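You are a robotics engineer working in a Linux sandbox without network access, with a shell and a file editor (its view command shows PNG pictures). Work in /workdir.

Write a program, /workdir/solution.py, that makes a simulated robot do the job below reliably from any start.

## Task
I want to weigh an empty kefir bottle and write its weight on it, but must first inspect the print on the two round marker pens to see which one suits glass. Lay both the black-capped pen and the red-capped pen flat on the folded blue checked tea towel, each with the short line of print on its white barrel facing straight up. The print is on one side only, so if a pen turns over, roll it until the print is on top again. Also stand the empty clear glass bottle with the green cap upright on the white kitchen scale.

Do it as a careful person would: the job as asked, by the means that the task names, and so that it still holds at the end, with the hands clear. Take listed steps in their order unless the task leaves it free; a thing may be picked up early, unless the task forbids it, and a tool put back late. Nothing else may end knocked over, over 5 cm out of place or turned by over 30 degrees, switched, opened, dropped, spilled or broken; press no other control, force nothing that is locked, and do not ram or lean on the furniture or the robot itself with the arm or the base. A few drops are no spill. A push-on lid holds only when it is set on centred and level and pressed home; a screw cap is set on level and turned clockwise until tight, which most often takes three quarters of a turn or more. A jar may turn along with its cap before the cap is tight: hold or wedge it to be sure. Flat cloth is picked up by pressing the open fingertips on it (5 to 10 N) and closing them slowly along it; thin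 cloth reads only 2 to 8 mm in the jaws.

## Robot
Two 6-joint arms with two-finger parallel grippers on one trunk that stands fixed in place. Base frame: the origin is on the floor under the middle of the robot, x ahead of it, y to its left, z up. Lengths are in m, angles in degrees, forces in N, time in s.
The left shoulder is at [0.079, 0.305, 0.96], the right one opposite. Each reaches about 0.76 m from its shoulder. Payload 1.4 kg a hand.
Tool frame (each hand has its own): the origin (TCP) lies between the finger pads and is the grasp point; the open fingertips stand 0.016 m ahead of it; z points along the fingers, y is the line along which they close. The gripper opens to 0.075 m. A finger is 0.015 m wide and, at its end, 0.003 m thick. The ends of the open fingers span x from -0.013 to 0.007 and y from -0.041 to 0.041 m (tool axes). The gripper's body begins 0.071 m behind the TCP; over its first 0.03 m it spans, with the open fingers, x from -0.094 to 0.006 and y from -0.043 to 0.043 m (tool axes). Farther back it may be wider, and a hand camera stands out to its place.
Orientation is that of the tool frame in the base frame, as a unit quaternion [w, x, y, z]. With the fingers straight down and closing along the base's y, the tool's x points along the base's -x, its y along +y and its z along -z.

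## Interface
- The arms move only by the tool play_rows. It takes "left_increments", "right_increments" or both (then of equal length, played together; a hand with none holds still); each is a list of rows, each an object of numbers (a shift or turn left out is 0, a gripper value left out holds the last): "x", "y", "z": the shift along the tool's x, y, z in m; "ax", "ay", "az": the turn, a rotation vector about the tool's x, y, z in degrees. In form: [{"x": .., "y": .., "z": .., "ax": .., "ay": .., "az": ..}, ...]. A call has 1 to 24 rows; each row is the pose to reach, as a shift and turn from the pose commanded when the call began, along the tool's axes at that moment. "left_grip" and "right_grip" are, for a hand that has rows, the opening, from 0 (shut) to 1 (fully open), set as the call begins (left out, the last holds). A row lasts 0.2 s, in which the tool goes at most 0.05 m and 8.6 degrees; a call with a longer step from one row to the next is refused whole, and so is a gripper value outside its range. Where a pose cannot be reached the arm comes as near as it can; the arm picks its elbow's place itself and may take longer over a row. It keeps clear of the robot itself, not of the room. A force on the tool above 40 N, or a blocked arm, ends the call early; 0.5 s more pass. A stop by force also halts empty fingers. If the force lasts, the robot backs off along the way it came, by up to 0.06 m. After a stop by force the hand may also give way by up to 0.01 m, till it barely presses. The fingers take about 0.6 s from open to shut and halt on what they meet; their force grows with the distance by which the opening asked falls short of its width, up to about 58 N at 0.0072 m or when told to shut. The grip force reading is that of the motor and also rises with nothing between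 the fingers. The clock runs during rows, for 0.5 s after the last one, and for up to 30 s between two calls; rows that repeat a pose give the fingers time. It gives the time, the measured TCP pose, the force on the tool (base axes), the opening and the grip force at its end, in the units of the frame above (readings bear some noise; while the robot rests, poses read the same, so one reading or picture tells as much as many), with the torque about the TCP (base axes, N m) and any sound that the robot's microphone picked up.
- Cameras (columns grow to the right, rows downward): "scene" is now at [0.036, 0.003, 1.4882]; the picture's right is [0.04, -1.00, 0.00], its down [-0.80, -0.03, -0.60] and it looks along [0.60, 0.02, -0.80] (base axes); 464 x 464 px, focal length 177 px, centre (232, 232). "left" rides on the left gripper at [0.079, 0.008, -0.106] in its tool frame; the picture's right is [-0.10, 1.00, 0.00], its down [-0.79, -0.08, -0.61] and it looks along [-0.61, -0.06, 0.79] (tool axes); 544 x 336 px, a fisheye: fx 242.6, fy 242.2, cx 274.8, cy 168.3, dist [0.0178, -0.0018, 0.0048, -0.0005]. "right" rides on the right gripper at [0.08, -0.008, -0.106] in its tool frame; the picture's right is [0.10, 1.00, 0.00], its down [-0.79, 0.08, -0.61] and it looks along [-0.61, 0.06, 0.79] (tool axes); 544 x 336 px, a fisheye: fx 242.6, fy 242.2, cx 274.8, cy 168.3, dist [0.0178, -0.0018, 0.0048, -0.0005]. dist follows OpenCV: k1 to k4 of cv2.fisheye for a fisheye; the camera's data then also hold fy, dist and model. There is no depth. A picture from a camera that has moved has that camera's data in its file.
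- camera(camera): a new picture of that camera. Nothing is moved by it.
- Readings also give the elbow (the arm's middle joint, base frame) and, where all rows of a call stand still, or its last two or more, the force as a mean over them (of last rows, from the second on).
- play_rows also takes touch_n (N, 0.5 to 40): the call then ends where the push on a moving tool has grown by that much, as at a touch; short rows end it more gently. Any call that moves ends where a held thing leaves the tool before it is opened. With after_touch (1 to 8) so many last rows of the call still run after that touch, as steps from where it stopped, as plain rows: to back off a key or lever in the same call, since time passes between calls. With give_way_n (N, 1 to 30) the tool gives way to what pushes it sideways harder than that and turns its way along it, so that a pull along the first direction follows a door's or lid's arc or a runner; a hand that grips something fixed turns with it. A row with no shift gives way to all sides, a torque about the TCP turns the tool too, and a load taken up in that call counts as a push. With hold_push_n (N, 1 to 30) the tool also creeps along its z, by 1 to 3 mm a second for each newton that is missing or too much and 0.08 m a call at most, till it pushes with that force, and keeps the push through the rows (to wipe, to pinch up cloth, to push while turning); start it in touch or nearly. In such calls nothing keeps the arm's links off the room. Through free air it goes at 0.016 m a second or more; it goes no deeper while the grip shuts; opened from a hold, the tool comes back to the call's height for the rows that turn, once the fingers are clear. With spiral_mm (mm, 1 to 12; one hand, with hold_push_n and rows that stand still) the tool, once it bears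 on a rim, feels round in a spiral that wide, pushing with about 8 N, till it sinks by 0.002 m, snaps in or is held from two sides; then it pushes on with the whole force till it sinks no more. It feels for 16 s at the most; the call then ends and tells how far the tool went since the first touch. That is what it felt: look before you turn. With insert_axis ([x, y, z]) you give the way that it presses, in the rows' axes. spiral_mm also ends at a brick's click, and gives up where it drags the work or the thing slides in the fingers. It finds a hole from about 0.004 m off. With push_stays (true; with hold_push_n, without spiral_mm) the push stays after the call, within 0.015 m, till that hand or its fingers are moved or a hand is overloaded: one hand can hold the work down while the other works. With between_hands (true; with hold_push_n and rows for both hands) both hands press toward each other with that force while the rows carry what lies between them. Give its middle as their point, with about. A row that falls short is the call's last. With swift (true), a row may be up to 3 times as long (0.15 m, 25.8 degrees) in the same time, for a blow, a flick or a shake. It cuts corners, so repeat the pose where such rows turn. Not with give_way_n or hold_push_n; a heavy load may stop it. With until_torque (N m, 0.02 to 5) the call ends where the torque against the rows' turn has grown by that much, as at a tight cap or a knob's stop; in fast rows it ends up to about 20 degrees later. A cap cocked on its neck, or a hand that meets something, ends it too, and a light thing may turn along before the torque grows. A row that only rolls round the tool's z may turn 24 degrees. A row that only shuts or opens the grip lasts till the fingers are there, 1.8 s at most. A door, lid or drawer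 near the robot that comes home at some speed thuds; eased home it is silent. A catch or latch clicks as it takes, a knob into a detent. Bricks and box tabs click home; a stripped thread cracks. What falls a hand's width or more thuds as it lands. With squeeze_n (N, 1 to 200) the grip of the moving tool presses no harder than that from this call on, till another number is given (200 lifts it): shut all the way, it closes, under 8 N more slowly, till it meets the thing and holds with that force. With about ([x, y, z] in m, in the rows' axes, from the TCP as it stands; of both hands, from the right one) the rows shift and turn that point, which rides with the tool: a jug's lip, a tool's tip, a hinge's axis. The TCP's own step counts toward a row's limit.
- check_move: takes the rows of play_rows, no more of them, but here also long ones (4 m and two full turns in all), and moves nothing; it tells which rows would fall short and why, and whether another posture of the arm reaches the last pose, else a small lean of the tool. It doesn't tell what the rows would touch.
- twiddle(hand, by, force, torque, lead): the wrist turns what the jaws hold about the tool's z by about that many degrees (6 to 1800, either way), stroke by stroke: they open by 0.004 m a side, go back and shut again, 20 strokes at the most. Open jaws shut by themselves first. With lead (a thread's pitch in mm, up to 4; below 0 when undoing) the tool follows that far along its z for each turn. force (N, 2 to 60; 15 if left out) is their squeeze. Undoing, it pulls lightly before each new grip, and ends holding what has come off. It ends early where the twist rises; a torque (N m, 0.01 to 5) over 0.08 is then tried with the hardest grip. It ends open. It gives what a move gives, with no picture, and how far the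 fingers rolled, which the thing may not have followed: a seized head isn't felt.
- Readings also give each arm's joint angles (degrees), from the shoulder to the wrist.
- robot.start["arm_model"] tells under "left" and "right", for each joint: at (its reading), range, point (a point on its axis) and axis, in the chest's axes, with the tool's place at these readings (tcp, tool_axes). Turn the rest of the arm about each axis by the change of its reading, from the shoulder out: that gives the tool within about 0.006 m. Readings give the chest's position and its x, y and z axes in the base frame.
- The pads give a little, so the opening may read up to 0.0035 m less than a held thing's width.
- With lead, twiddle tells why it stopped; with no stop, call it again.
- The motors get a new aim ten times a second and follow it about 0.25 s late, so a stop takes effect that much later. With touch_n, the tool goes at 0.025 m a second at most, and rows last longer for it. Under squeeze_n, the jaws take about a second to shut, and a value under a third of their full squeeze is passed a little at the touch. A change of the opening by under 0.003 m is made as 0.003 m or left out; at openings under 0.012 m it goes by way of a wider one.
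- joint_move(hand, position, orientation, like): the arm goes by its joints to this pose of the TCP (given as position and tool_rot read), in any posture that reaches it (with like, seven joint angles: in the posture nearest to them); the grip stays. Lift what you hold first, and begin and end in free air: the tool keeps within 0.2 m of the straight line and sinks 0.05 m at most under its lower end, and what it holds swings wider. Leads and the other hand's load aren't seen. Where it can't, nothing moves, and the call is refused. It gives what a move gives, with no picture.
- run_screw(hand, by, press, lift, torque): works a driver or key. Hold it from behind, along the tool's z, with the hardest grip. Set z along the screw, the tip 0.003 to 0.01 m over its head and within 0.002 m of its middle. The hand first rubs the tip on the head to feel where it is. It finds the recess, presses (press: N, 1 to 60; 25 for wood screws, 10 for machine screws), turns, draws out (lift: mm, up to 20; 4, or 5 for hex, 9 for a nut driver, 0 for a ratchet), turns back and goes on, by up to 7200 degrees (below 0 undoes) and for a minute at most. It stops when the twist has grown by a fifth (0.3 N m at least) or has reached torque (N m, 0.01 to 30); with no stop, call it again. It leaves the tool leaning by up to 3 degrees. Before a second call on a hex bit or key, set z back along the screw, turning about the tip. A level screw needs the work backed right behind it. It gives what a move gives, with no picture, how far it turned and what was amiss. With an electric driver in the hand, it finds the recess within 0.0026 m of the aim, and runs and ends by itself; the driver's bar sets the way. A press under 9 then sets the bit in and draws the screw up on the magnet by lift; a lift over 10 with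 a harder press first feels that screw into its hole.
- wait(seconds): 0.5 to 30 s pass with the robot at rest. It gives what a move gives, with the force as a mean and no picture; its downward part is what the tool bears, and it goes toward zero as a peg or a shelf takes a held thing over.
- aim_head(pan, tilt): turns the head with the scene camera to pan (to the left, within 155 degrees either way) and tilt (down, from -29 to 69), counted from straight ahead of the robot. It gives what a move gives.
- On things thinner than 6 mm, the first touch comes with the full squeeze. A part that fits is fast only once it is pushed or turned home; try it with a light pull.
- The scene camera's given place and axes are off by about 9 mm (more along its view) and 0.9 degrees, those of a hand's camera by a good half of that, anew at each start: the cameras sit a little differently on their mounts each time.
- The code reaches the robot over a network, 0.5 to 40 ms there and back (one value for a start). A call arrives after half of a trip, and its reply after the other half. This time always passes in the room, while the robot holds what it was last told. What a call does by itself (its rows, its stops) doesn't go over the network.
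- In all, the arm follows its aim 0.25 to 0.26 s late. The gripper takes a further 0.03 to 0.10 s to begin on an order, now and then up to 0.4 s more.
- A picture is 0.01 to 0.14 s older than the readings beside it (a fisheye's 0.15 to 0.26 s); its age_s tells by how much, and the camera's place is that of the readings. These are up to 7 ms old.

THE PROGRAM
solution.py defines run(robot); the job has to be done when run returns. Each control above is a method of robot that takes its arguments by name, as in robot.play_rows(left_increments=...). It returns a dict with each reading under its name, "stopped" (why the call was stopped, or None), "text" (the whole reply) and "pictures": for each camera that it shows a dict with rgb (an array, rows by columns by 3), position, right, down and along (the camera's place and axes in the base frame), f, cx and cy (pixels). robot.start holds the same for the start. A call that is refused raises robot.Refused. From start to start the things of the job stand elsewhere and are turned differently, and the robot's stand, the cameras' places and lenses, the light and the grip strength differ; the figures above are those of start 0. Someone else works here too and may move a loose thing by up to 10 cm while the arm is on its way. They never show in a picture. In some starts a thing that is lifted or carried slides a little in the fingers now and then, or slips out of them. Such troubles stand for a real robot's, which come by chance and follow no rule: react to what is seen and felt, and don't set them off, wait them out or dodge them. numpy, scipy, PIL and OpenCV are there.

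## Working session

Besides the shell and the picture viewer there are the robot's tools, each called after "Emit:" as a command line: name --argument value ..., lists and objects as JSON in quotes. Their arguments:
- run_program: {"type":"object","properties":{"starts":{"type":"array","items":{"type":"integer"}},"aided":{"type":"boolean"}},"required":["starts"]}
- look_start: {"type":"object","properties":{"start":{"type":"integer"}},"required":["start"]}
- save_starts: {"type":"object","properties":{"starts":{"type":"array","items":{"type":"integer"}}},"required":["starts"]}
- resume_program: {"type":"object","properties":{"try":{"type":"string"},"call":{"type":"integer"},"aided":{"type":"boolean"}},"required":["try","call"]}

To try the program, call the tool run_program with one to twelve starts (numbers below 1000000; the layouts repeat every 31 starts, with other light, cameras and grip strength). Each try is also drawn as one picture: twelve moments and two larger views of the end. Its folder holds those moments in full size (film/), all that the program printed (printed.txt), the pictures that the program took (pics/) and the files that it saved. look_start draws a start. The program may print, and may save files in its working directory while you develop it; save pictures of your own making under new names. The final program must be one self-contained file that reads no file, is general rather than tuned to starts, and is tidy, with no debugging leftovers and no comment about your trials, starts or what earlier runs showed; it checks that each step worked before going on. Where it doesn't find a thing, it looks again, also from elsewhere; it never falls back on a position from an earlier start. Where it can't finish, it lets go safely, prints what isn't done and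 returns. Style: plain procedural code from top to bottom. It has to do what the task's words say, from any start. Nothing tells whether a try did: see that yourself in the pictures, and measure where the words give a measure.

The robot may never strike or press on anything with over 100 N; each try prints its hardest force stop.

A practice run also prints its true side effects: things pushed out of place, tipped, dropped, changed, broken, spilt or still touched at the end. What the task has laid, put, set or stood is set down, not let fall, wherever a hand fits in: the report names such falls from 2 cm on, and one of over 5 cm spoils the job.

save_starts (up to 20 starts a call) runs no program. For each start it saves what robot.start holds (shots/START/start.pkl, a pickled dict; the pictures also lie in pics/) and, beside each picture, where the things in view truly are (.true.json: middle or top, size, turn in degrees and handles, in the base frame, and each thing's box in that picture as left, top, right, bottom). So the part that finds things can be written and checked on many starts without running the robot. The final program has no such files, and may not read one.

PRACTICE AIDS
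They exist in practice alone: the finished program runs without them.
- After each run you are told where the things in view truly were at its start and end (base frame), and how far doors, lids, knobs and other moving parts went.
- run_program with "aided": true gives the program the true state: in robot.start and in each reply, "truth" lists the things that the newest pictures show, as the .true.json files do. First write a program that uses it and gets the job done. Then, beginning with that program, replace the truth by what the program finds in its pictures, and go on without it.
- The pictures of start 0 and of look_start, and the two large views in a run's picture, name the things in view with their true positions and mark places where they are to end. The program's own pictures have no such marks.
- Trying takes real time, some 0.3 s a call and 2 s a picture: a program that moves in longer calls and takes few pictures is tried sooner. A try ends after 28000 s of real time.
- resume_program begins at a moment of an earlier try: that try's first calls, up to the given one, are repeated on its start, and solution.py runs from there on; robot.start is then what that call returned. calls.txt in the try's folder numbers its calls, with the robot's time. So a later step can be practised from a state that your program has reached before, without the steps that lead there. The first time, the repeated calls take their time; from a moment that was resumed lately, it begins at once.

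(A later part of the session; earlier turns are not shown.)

Emit:
run_program --starts '[310,311,312,313,314,315,316,317,318,319]'

```text
start 310: the program ran to its end; ended at 257 s after 140 calls; force stops 0; side effects: none; picture: runs/018_start310/film.png
truly, at the start (base frame, m): marker pen middle [0.52, -0.295, 0.919], turned 150.0 degrees; folded tea towel middle [0.483, -0.108, 0.918], turned -101.0 degrees; marker pen middle [0.527, 0.081, 0.919], turned -12.0 degrees; glass bottle middle [0.715, 0.066, 1.023], turned -92.0 degrees; kitchen scale pan top [0.538, 0.22, 0.928], turned -90.0 degrees; kitchen scale tare button middle [0.434, 0.165, 0.929], slid to -0.0 (shut 0.0, open 0.002); kitchen scale middle [0.52, 0.22, 0.919], turned -90.0 degrees; top left unit drawer middle [0.577, 0.45, 0.786], slid to 0.0 (shut 0.0, open 0.475); second left unit drawer middle [0.577, 0.45, 0.641], slid to 0.0 (shut 0.0, open 0.475); right middle cupboard door middle [0.379, -0.449, 0.515], turned to 0.0 degrees (shut 0.0, open 108.0); kitchen timer middle [0.66, 0.54, 0.927], turned -80.0 degrees; dial middle [0.66, 0.54, 0.958], turned to 0.0 degrees (shut 0.0, open 355.0); muslin jar cover middle [0.73, -0.44, 0.91], its own corners [[0.635, -0.378, 0.91], [0.668, -0.535, 0.91], [0.825, -0.502, 0.91], [0.792, -0.345, 0.91]], 100% lying open
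truly, at the end (base frame, m): marker pen middle [0.472, -0.128, 0.936], turned 156.0 degrees; folded tea towel middle [0.483, -0.107, 0.918], turned -101.0 degrees; marker pen middle [0.493, -0.089, 0.936], turned -23.0 degrees; glass bottle middle [0.553, 0.22, 1.041], turned -82.0 degrees; kitchen scale pan top [0.538, 0.22, 0.928], turned -90.0 degrees; wooden spoon middle [0.42, -0.85, 0.918], turned -90.0 degrees; dial middle [0.66, 0.54, 0.958], turned to 0.0 degrees (shut 0.0, open 355.0); kitchen scale middle [0.52, 0.22, 0.919], turned -90.0 degrees; top left unit drawer middle [0.577, 0.45, 0.786], slid to 0.0 (shut 0.0, open 0.475); kitchen timer middle [0.66, 0.54, 0.927], turned -80.0 degrees; green bottle cap middle [0.553, 0.22, 1.149], turned -82.0 degrees
truly, parts that move: kitchen scale tare button slides from 0 (shut) to 2 (open) mm: -0 at the start, -0 to -0 on the way, -0 at the end; top left unit drawer slides from 0 (shut) to 475 (open) mm: 0 at the start, 0 to 0 on the way, 0 at the end; second left unit drawer slides from 0 (shut) to 475 (open) mm: 0 at the start, 0 to 0 on the way, 0 at the end; right middle cupboard door turns from 0 (shut) to 108 (open) degrees: 0 at the start, 0 to 0 on the way, 0 at the end; dial turns from 0 (shut) to 355 (open) degrees: 0 at the start, 0 to 0 on the way, 0 at the end; left middle cupboard door turns from 0 (shut) to 108 (open) degrees: 0 at the start, 0 to 0 on the way, 0 at the end

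start 311: the program ran to its end; ended at 255 s after 152 calls; force stops 0; side effects: none; picture: runs/018_start311/film.png
truly, at the start (base frame, m): marker pen middle [0.573, -0.304, 0.919], turned 140.0 degrees; folded tea towel middle [0.45, -0.116, 0.918], turned 61.0 degrees; marker pen middle [0.435, 0.088, 0.919], turned -167.0 degrees; glass bottle middle [0.615, 0.059, 1.023], turned 27.0 degrees; kitchen scale pan top [0.538, 0.22, 0.928], turned -90.0 degrees; kitchen scale tare button middle [0.434, 0.165, 0.929], slid to -0.0 (shut 0.0, open 0.002); kitchen scale middle [0.52, 0.22, 0.919], turned -90.0 degrees; top left unit drawer middle [0.577, 0.45, 0.786], slid to 0.0 (shut 0.0, open 0.475); second left unit drawer middle [0.577, 0.45, 0.641], slid to 0.0 (shut 0.0, open 0.475); right middle cupboard door middle [0.379, -0.449, 0.515], turned to 0.0 degrees (shut 0.0, open 108.0); kitchen timer middle [0.66, 0.54, 0.927], turned -80.0 degrees; dial middle [0.66, 0.54, 0.958], turned to 0.0 degrees (shut 0.0, open 355.0); muslin jar cover middle [0.73, -0.44, 0.91], its own corners [[0.635, -0.378, 0.91], [0.668, -0.535, 0.91], [0.825, -0.502, 0.91], [0.792, -0.345, 0.91]], 100% lying open
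truly, at the end (base frame, m): marker pen middle [0.45, -0.138, 0.936], turned -168.0 degrees; folded tea towel middle [0.45, -0.116, 0.918], turned 61.0 degrees; marker pen middle [0.442, -0.094, 0.936], turned -168.0 degrees; glass bottle middle [0.547, 0.209, 1.041], turned 43.0 degrees; kitchen scale pan top [0.538, 0.22, 0.928], turned -90.0 degrees; wooden spoon middle [0.42, -0.85, 0.918], turned -90.0 degrees; kitchen scale middle [0.52, 0.22, 0.919], turned -90.0 degrees; dial middle [0.66, 0.54, 0.958], turned to 0.0 degrees (shut 0.0, open 355.0); top left unit drawer middle [0.577, 0.45, 0.786], slid to 0.0 (shut 0.0, open 0.475); kitchen timer middle [0.66, 0.54, 0.927], turned -80.0 degrees; green bottle cap middle [0.547, 0.209, 1.149], turned 43.0 degrees
truly, parts that move: kitchen scale tare button slides from 0 (shut) to 2 (open) mm: -0 at the start, -0 to -0 on the way, -0 at the end; top left unit drawer slides from 0 (shut) to 475 (open) mm: 0 at the start, 0 to 0 on the way, 0 at the end; second left unit drawer slides from 0 (shut) to 475 (open) mm: 0 at the start, 0 to 0 on the way, 0 at the end; right middle cupboard door turns from 0 (shut) to 108 (open) degrees: 0 at the start, 0 to 0 on the way, 0 at the end; dial turns from 0 (shut) to 355 (open) degrees: 0 at the start, 0 to 0 on the way, 0 at the end; left middle cupboard door turns from 0 (shut) to 108 (open) degrees: 0 at the start, 0 to 0 on the way, 0 at the end; kettle switch turns from 0 (shut) to 14 (open) degrees: 0 at the start, 0 to 0 on the way, 0 at the end

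start 312: the program ran to its end; ended at 260 s after 151 calls; force stops 0; side effects: none; picture: runs/018_start312/film.png
truly, at the start (base frame, m): marker pen middle [0.553, -0.259, 0.919], turned 141.0 degrees; folded tea towel middle [0.479, -0.057, 0.918], turned -120.0 degrees; marker pen middle [0.483, 0.129, 0.919], turned -180.0 degrees; glass bottle middle [0.706, 0.049, 1.023], turned 18.0 degrees; kitchen scale pan top [0.588, 0.27, 0.928], turned -90.0 degrees; kitchen scale middle [0.57, 0.27, 0.919], turned -90.0 degrees; top left unit drawer middle [0.627, 0.5, 0.786], slid to 0.0 (shut 0.0, open 0.475); right middle cupboard door middle [0.429, -0.399, 0.515], turned to 0.0 degrees (shut 0.0, open 108.0); second left unit drawer middle [0.627, 0.5, 0.641], slid to 0.0 (shut 0.0, open 0.475)
truly, at the end (base frame, m): marker pen middle [0.475, -0.08, 0.936], turned 169.0 degrees; folded tea towel middle [0.479, -0.059, 0.918], turned -119.0 degrees; marker pen middle [0.483, -0.037, 0.936], turned 170.0 degrees; glass bottle middle [0.605, 0.265, 1.041], turned 40.0 degrees; kitchen scale pan top [0.588, 0.27, 0.928], turned -90.0 degrees; wooden spoon middle [0.47, -0.8, 0.918], turned -90.0 degrees; kitchen scale middle [0.57, 0.27, 0.919], turned -90.0 degrees
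truly, parts that move: top left unit drawer slides from 0 (shut) to 475 (open) mm: 0 at the start, 0 to 0 on the way, 0 at the end; right middle cupboard door turns from 0 (shut) to 108 (open) degrees: 0 at the start, 0 to 0 on the way, 0 at the end; second left unit drawer slides from 0 (shut) to 475 (open) mm: 0 at the start, 0 to 0 on the way, 0 at the end; kitchen scale tare button slides from 0 (shut) to 2 (open) mm: -0 at the start, -0 to -0 on the way, -0 at the end; left middle cupboard door turns from 0 (shut) to 108 (open) degrees: 0 at the start, 0 to 0 on the way, 0 at the end; dial turns from 0 (shut) to 355 (open) degrees: 0 at the start, 0 to 0 on the way, 0 at the end; kettle switch turns from 0 (shut) to 14 (open) degrees: 0 at the start, 0 to 0 on the way, 0 at the end

start 313: the program ran to its end; ended at 254 s after 149 calls; force stops 0; side effects: none; picture: runs/018_start313/film.png
truly, at the start (base frame, m): marker pen middle [0.482, -0.401, 0.919], turned -156.0 degrees; folded tea towel middle [0.614, -0.146, 0.918], turned 27.0 degrees; marker pen middle [0.459, -0.023, 0.919], turned 101.0 degrees; glass bottle middle [0.7, 0.02, 1.023], turned -90.0 degrees; kitchen scale pan top [0.588, 0.17, 0.928], turned -90.0 degrees; kitchen scale tare button middle [0.484, 0.115, 0.929], slid to -0.0 (shut 0.0, open 0.002); kitchen scale middle [0.57, 0.17, 0.919], turned -90.0 degrees; top left unit drawer middle [0.627, 0.4, 0.786], slid to 0.0 (shut 0.0, open 0.475); right middle cupboard door middle [0.429, -0.499, 0.515], turned to 0.0 degrees (shut 0.0, open 108.0); wooden spoon middle [0.47, -0.9, 0.918], turned -90.0 degrees; second left unit drawer middle [0.627, 0.4, 0.641], slid to 0.0 (shut 0.0, open 0.475);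 kitchen timer middle [0.71, 0.49, 0.927], turned -80.0 degrees
truly, at the end (base frame, m): marker pen middle [0.622, -0.165, 0.936], turned -156.0 degrees; folded tea towel middle [0.615, -0.145, 0.918], turned 26.0 degrees; marker pen middle [0.608, -0.124, 0.936], turned 24.0 degrees; glass bottle middle [0.595, 0.166, 1.041], turned -80.0 degrees; kitchen scale pan top [0.588, 0.17, 0.928], turned -90.0 degrees
truly, parts that move: kitchen scale tare button slides from 0 (shut) to 2 (open) mm: -0 at the start, -0 to -0 on the way, -0 at the end; top left unit drawer slides from 0 (shut) to 475 (open) mm: 0 at the start, 0 to 0 on the way, 0 at the end; right middle cupboard door turns from 0 (shut) to 108 (open) degrees: 0 at the start, 0 to 0 on the way, 0 at the end; second left unit drawer slides from 0 (shut) to 475 (open) mm: 0 at the start, 0 to 0 on the way, 0 at the end; dial turns from 0 (shut) to 355 (open) degrees: 0 at the start, 0 to 0 on the way, 0 at the end; left middle cupboard door turns from 0 (shut) to 108 (open) degrees: 0 at the start, 0 to 0 on the way, 0 at the end; kettle switch turns from 0 (shut) to 14 (open) degrees: 0 at the start, 0 to 0 on the way, 0 at the end

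start 314: the program ran to its end; ended at 256 s after 149 calls; force stops 0; side effects: none; picture: runs/018_start314/film.png
truly, at the start (base frame, m): marker pen middle [0.518, -0.318, 0.919], turned 156.0 degrees; folded tea towel middle [0.502, -0.161, 0.918], turned 176.0 degrees; marker pen middle [0.471, 0.018, 0.919], turned 36.0 degrees; glass bottle middle [0.726, -0.048, 1.023], turned 89.0 degrees; kitchen scale pan top [0.588, 0.17, 0.928], turned -90.0 degrees; kitchen scale tare button middle [0.484, 0.115, 0.929], slid to -0.0 (shut 0.0, open 0.002); kitchen scale middle [0.57, 0.17, 0.919], turned -90.0 degrees; top left unit drawer middle [0.627, 0.4, 0.786], slid to 0.0 (shut 0.0, open 0.475); second left unit drawer middle [0.627, 0.4, 0.641], slid to 0.0 (shut 0.0, open 0.475); left middle cupboard door middle [0.429, -0.101, 0.515], turned to 0.0 degrees (shut 0.0, open 108.0); right middle cupboard door middle [0.429, -0.499, 0.515], turned to 0.0 degrees (shut 0.0, open 108.0); kitchen timer middle [0.71, 0.49, 0.927], turned -80.0 degrees
truly, at the end (base frame, m): marker pen middle [0.505, -0.183, 0.936], turned -169.0 degrees; folded tea towel middle [0.503, -0.161, 0.918], turned 175.0 degrees; marker pen middle [0.5, -0.14, 0.936], turned 11.0 degrees; glass bottle middle [0.587, 0.168, 1.041], turned 109.0 degrees; kitchen scale pan top [0.588, 0.17, 0.928], turned -90.0 degrees
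truly, parts that move: kitchen scale tare button slides from 0 (shut) to 2 (open) mm: -0 at the start, -0 to -0 on the way, -0 at the end; top left unit drawer slides from 0 (shut) to 475 (open) mm: 0 at the start, 0 to 0 on the way, 0 at the end; second left unit drawer slides from 0 (shut) to 475 (open) mm: 0 at the start, 0 to 0 on the way, 0 at the end; left middle cupboard door turns from 0 (shut) to 108 (open) degrees: 0 at the start, 0 to 0 on the way, 0 at the end; right middle cupboard door turns from 0 (shut) to 108 (open) degrees: 0 at the start, 0 to 0 on the way, 0 at the end; dial turns from 0 (shut) to 355 (open) degrees: 0 at the start, 0 to 0 on the way, 0 at the end; kettle switch turns from 0 (shut) to 14 (open) degrees: 0 at the start, 0 to 0 on the way, 0 at the end

start 315: the program ran to its end; ended at 259 s after 149 calls; force stops 0; side effects: none; picture: runs/018_start315/film.png
truly, at the start (base frame, m): marker pen middle [0.503, -0.386, 0.919], turned 24.0 degrees; folded tea towel middle [0.433, -0.106, 0.918], turned -119.0 degrees; marker pen middle [0.511, 0.049, 0.919], turned 168.0 degrees; glass bottle middle [0.659, -0.095, 1.023], turned -124.0 degrees; kitchen scale pan top [0.538, 0.17, 0.928], turned -90.0 degrees; kitchen scale tare button middle [0.434, 0.115, 0.929], slid to -0.0 (shut 0.0, open 0.002); top left unit drawer middle [0.577, 0.4, 0.786], slid to 0.0 (shut 0.0, open 0.475); kitchen scale middle [0.52, 0.17, 0.919], turned -90.0 degrees; second left unit drawer middle [0.577, 0.4, 0.641], slid to 0.0 (shut 0.0, open 0.475); kitchen timer middle [0.66, 0.49, 0.927], turned -80.0 degrees; dial middle [0.66, 0.49, 0.958], turned to 0.0 degrees (shut 0.0, open 355.0); right middle cupboard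 door middle [0.379, -0.499, 0.515], turned to 0.0 degrees (shut 0.0, open 108.0)
truly, at the end (base frame, m): marker pen middle [0.429, -0.131, 0.936], turned -12.0 degrees; folded tea towel middle [0.433, -0.105, 0.918], turned -120.0 degrees; marker pen middle [0.447, -0.072, 0.936], turned 157.0 degrees; glass bottle middle [0.549, 0.171, 1.041], turned -99.0 degrees; kitchen scale pan top [0.538, 0.17, 0.928], turned -90.0 degrees; dial middle [0.66, 0.49, 0.958], turned to 0.0 degrees (shut 0.0, open 355.0); kitchen timer middle [0.66, 0.49, 0.927], turned -80.0 degrees; top left unit drawer middle [0.577, 0.4, 0.786], slid to 0.0 (shut 0.0, open 0.475)
truly, parts that move: kitchen scale tare button slides from 0 (shut) to 2 (open) mm: -0 at the start, -0 to -0 on the way, -0 at the end; top left unit drawer slides from 0 (shut) to 475 (open) mm: 0 at the start, 0 to 0 on the way, 0 at the end; second left unit drawer slides from 0 (shut) to 475 (open) mm: 0 at the start, 0 to 0 on the way, 0 at the end; dial turns from 0 (shut) to 355 (open) degrees: 0 at the start, 0 to 0 on the way, 0 at the end; right middle cupboard door turns from 0 (shut) to 108 (open) degrees: 0 at the start, 0 to 0 on the way, 0 at the end; left middle cupboard door turns from 0 (shut) to 108 (open) degrees: 0 at the start, 0 to 0 on the way, 0 at the end; kettle switch turns from 0 (shut) to 14 (open) degrees: 0 at the start, 0 to 0 on the way, 0 at the end

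start 316: the program ran to its end; ended at 260 s after 150 calls; force stops 0; side effects: none; picture: runs/018_start316/film.png
truly, at the start (base frame, m): marker pen middle [0.465, -0.225, 0.919], turned -138.0 degrees; folded tea towel middle [0.494, -0.021, 0.918], turned -59.0 degrees; marker pen middle [0.483, 0.137, 0.919], turned -173.0 degrees; glass bottle middle [0.722, 0.088, 1.023], turned 84.0 degrees; kitchen scale pan top [0.588, 0.27, 0.928], turned -90.0 degrees; kitchen scale middle [0.57, 0.27, 0.919], turned -90.0 degrees; top left unit drawer middle [0.627, 0.5, 0.786], slid to 0.0 (shut 0.0, open 0.475); right middle cupboard door middle [0.429, -0.399, 0.515], turned to 0.0 degrees (shut 0.0, open 108.0); second left unit drawer middle [0.627, 0.5, 0.641], slid to 0.0 (shut 0.0, open 0.475)
truly, at the end (base frame, m): marker pen middle [0.489, -0.038, 0.936], turned 168.0 degrees; folded tea towel middle [0.495, -0.021, 0.918], turned -60.0 degrees; marker pen middle [0.5, 0.005, 0.936], turned 169.0 degrees; glass bottle middle [0.595, 0.271, 1.041], turned 98.0 degrees; kitchen scale pan top [0.588, 0.27, 0.928], turned -90.0 degrees; wooden spoon middle [0.47, -0.8, 0.918], turned -90.0 degrees; kitchen scale middle [0.57, 0.27, 0.919], turned -90.0 degrees; green bottle cap middle [0.595, 0.271, 1.149], turned 98.0 degrees
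truly, parts that move: top left unit drawer slides from 0 (shut) to 475 (open) mm: 0 at the start, 0 to 0 on the way, 0 at the end; right middle cupboard door turns from 0 (shut) to 108 (open) degrees: 0 at the start, 0 to 0 on the way, 0 at the end; second left unit drawer slides from 0 (shut) to 475 (open) mm: 0 at the start, 0 to 0 on the way, 0 at the end; kitchen scale tare button slides from 0 (shut) to 2 (open) mm: -0 at the start, -0 to -0 on the way, -0 at the end; left middle cupboard door turns from 0 (shut) to 108 (open) degrees: 0 at the start, 0 to 0 on the way, 0 at the end; dial turns from 0 (shut) to 355 (open) degrees: 0 at the start, 0 to 0 on the way, 0 at the end; kettle switch turns from 0 (shut) to 14 (open) degrees: 0 at the start, 0 to 0 on the way, 0 at the end

start 317: the program ran to its end; ended at 304 s after 187 calls; force stops 0; side effects: none; picture: runs/018_start317/film.png
truly, at the start (base frame, m): marker pen middle [0.524, -0.344, 0.919], turned -70.0 degrees; folded tea towel middle [0.512, -0.054, 0.918], turned -168.0 degrees; marker pen middle [0.483, 0.123, 0.919], turned -38.0 degrees; glass bottle middle [0.685, 0.044, 1.023], turned -17.0 degrees; kitchen scale pan top [0.538, 0.27, 0.928], turned -90.0 degrees; kitchen scale tare button middle [0.434, 0.215, 0.929], slid to -0.0 (shut 0.0, open 0.002); kitchen scale middle [0.52, 0.27, 0.919], turned -90.0 degrees; top left unit drawer middle [0.577, 0.5, 0.786], slid to 0.0 (shut 0.0, open 0.475); wooden spoon middle [0.42, -0.8, 0.918], turned -90.0 degrees; small glass bowl middle [0.73, 0.22, 0.939], turned -90.0 degrees
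truly, at the end (base frame, m): marker pen middle [0.505, -0.075, 0.936], turned -12.0 degrees; folded tea towel middle [0.512, -0.052, 0.918], turned -169.0 degrees; marker pen middle [0.515, -0.032, 0.936], turned -13.0 degrees; glass bottle middle [0.555, 0.27, 1.041], turned 2.0 degrees; kitchen scale pan top [0.538, 0.27, 0.928], turned -90.0 degrees; wooden spoon middle [0.42, -0.8, 0.918], turned -90.0 degrees; kitchen scale middle [0.52, 0.27, 0.919], turned -90.0 degrees; green bottle cap middle [0.555, 0.27, 1.149], turned 2.0 degrees; top left unit drawer middle [0.577, 0.5, 0.786], slid to 0.0 (shut 0.0, open 0.475); dial middle [0.66, 0.59, 0.958], turned to 0.0 degrees (shut 0.0, open 355.0); kitchen timer middle [0.66, 0.59, 0.927], turned -80.0 degrees
truly, parts that move: kitchen scale tare button slides from 0 (shut) to 2 (open) mm: -0 at the start, -0 to -0 on the way, -0 at the end; top left unit drawer slides from 0 (shut) to 475 (open) mm: 0 at the start, 0 to 0 on the way, 0 at the end; dial turns from 0 (shut) to 355 (open) degrees: 0 at the start, 0 to 0 on the way, 0 at the end; right middle cupboard door turns from 0 (shut) to 108 (open) degrees: 0 at the start, 0 to 0 on the way, 0 at the end; left middle cupboard door turns from 0 (shut) to 108 (open) degrees: 0 at the start, 0 to 0 on the way, 0 at the end; kettle switch turns from 0 (shut) to 14 (open) degrees: 0 at the start, 0 to 0 on the way, 0 at the end

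start 318: the program ran to its end; ended at 301 s after 178 calls; force stops 0; side effects: none; picture: runs/018_start318/film.png
truly, at the start (base frame, m): marker pen middle [0.529, -0.387, 0.919], turned 115.0 degrees; folded tea towel middle [0.548, -0.185, 0.918], turned -54.0 degrees; marker pen middle [0.531, 0.004, 0.919], turned -11.0 degrees; glass bottle middle [0.752, -0.066, 1.023], turned 84.0 degrees; kitchen scale pan top [0.588, 0.17, 0.928], turned -90.0 degrees; kitchen scale tare button middle [0.484, 0.115, 0.929], slid to -0.0 (shut 0.0, open 0.002); kitchen scale middle [0.57, 0.17, 0.919], turned -90.0 degrees; top left unit drawer middle [0.627, 0.4, 0.786], slid to 0.0 (shut 0.0, open 0.475); right middle cupboard door middle [0.429, -0.499, 0.515], turned to 0.0 degrees (shut 0.0, open 108.0); wooden spoon middle [0.47, -0.9, 0.918], turned -90.0 degrees; second left unit drawer middle [0.627, 0.4, 0.641], slid to 0.0 (shut 0.0, open 0.475); kitchen timer middle [0.71, 0.49, 0.927], turned -80.0 degrees
truly, at the end (base frame, m): marker pen middle [0.537, -0.203, 0.936], turned 157.0 degrees; folded tea towel middle [0.548, -0.186, 0.918], turned -54.0 degrees; marker pen middle [0.559, -0.165, 0.936], turned -23.0 degrees; glass bottle middle [0.599, 0.169, 1.041], turned 108.0 degrees; kitchen scale pan top [0.588, 0.17, 0.928], turned -90.0 degrees
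truly, parts that move: kitchen scale tare button slides from 0 (shut) to 2 (open) mm: -0 at the start, -0 to -0 on the way, -0 at the end; top left unit drawer slides from 0 (shut) to 475 (open) mm: 0 at the start, 0 to 0 on the way, 0 at the end; right middle cupboard door turns from 0 (shut) to 108 (open) degrees: 0 at the start, 0 to 0 on the way, 0 at the end; second left unit drawer slides from 0 (shut) to 475 (open) mm: 0 at the start, 0 to 0 on the way, 0 at the end; dial turns from 0 (shut) to 355 (open) degrees: 0 at the start, 0 to 0 on the way, 0 at the end; left middle cupboard door turns from 0 (shut) to 108 (open) degrees: 0 at the start, 0 to 0 on the way, 0 at the end; kettle switch turns from 0 (shut) to 14 (open) degrees: 0 at the start, 0 to 0 on the way, 0 at the end

start 319: the program ran to its end; ended at 259 s after 147 calls; force stops 0; side effects: none; picture: runs/018_start319/film.png
truly, at the start (base frame, m): marker pen middle [0.397, -0.209, 0.919], turned -129.0 degrees; folded tea towel middle [0.57, -0.113, 0.918], turned -5.0 degrees; marker pen middle [0.4, 0.086, 0.919], turned 160.0 degrees; glass bottle middle [0.589, 0.059, 1.023], turned -72.0 degrees; kitchen scale pan top [0.538, 0.22, 0.928], turned -90.0 degrees; kitchen scale tare button middle [0.434, 0.165, 0.929], slid to -0.0 (shut 0.0, open 0.002); kitchen scale middle [0.52, 0.22, 0.919], turned -90.0 degrees; top left unit drawer middle [0.577, 0.45, 0.786], slid to 0.0 (shut 0.0, open 0.475); second left unit drawer middle [0.577, 0.45, 0.641], slid to 0.0 (shut 0.0, open 0.475); right middle cupboard door middle [0.379, -0.449, 0.515], turned to 0.0 degrees (shut 0.0, open 108.0); kitchen timer middle [0.66, 0.54, 0.927], turned -80.0 degrees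; dial middle [0.66, 0.54, 0.958], turned to 0.0 degrees (shut 0.0, open 355.0); muslin jar cover middle [0.73, -0.44, 0.91], its own corners [[0.635, -0.378, 0.91], [0.668, -0.535, 0.91], [0.825, -0.502, 0.91], [0.792, -0.345, 0.91]], 100% lying open
truly, at the end (base frame, m): marker pen middle [0.572, -0.133, 0.936], turned -169.0 degrees; folded tea towel middle [0.571, -0.112, 0.918], turned -6.0 degrees; marker pen middle [0.563, -0.089, 0.936], turned -168.0 degrees; glass bottle middle [0.542, 0.217, 1.041], turned -59.0 degrees; kitchen scale pan top [0.538, 0.22, 0.928], turned -90.0 degrees; wooden spoon middle [0.42, -0.85, 0.918], turned -90.0 degrees; kitchen scale middle [0.52, 0.22, 0.919], turned -90.0 degrees; green bottle cap middle [0.542, 0.217, 1.149], turned -59.0 degrees; dial middle [0.66, 0.54, 0.958], turned to 0.0 degrees (shut 0.0, open 355.0); top left unit drawer middle [0.577, 0.45, 0.786], slid to 0.0 (shut 0.0, open 0.475); kitchen timer middle [0.66, 0.54, 0.927], turned -80.0 degrees
truly, parts that move: kitchen scale tare button slides from 0 (shut) to 2 (open) mm: -0 at the start, -0 to -0 on the way, -0 at the end; top left unit drawer slides from 0 (shut) to 475 (open) mm: 0 at the start, 0 to 0 on the way, 0 at the end; second left unit drawer slides from 0 (shut) to 475 (open) mm: 0 at the start, 0 to 0 on the way, 0 at the end; right middle cupboard door turns from 0 (shut) to 108 (open) degrees: 0 at the start, 0 to 0 on the way, 0 at the end; dial turns from 0 (shut) to 355 (open) degrees: 0 at the start, 0 to 0 on the way, 0 at the end; left middle cupboard door turns from 0 (shut) to 108 (open) degrees: 0 at the start, 0 to 0 on the way, 0 at the end; kettle switch turns from 0 (shut) to 14 (open) degrees: 0 at the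 start, 0 to 0 on the way, 0 at the end
```

```bash
cd /workdir && cat runs/018_start310/pics/000_left.json | head -c 600; echo; cat runs/018_*/printed.txt | head; cat > fin.py <<'E'
import sys,glob,json,cv2,numpy as np
sys.path.insert(0,'/workdir')
tiles=[]
for d in sorted(glob.glob(f'/workdir/runs/{sys.argv[1]}_start*')):
    P=[p for p in sorted(glob.glob(d+'/pics/*.json'),key=lambda p:int(p.split('/')[-1].split('_')[0])) if 'scene' not in p and 'true' not in p]
    P=[p for p in P if json.load(open(p))['along'][2]<-0.12]
    im=cv2.imread(P[-1].replace('.json','.png')).astype(np.float32)
    b=(im[...,0]>im[...,2]*1.35+8).astype(np.uint8);b=cv2.morphologyEx(b,cv2.MORPH_OPEN,np.ones((5,5)));ys,xs=np.nonzero(b)
    cx,cy=int(np.clip(np.median(xs),150,394)),int(np.clip(np.median(ys),110,226))
    t=cv2.resize(im[cy-110:cy+110,cx-150:cx+150],None,fx=1.4,fy=1.4,interpolation=cv2.INTER_CUBIC).clip(0,255).astype(np.uint8)
    cv2.putText(t,d.split('start')[-1]+' '+P[-1].split('/')[-1][:-5],(4,16),0,.55,(0,255,255),2);tiles.append(t)
while len(tiles)%4:tiles.append(tiles[0]*0)
cv2.imwrite('/workdir/v/fin_%s.png'%sys.argv[1],np.vstack([np.hstack(tiles[i:i+4]) for i in range(0,len(tiles),4)]))
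E
python3 fin.py 018
```

```text
{"position": [0.2136, 0.3853, 0.992], "right": [0.0952, 0.9954, 0.0074], "down": [0.7857, -0.0797, 0.6134], "along": [0.6112, -0.0526, -0.7898], "f": 242.6, "cx": 274.8, "cy": 168.3, "fy": 242.2, "dist": [0.0178, -0.0018, 0.0048, -0.0005], "model": "fisheye", "age_s": 0.166}
```

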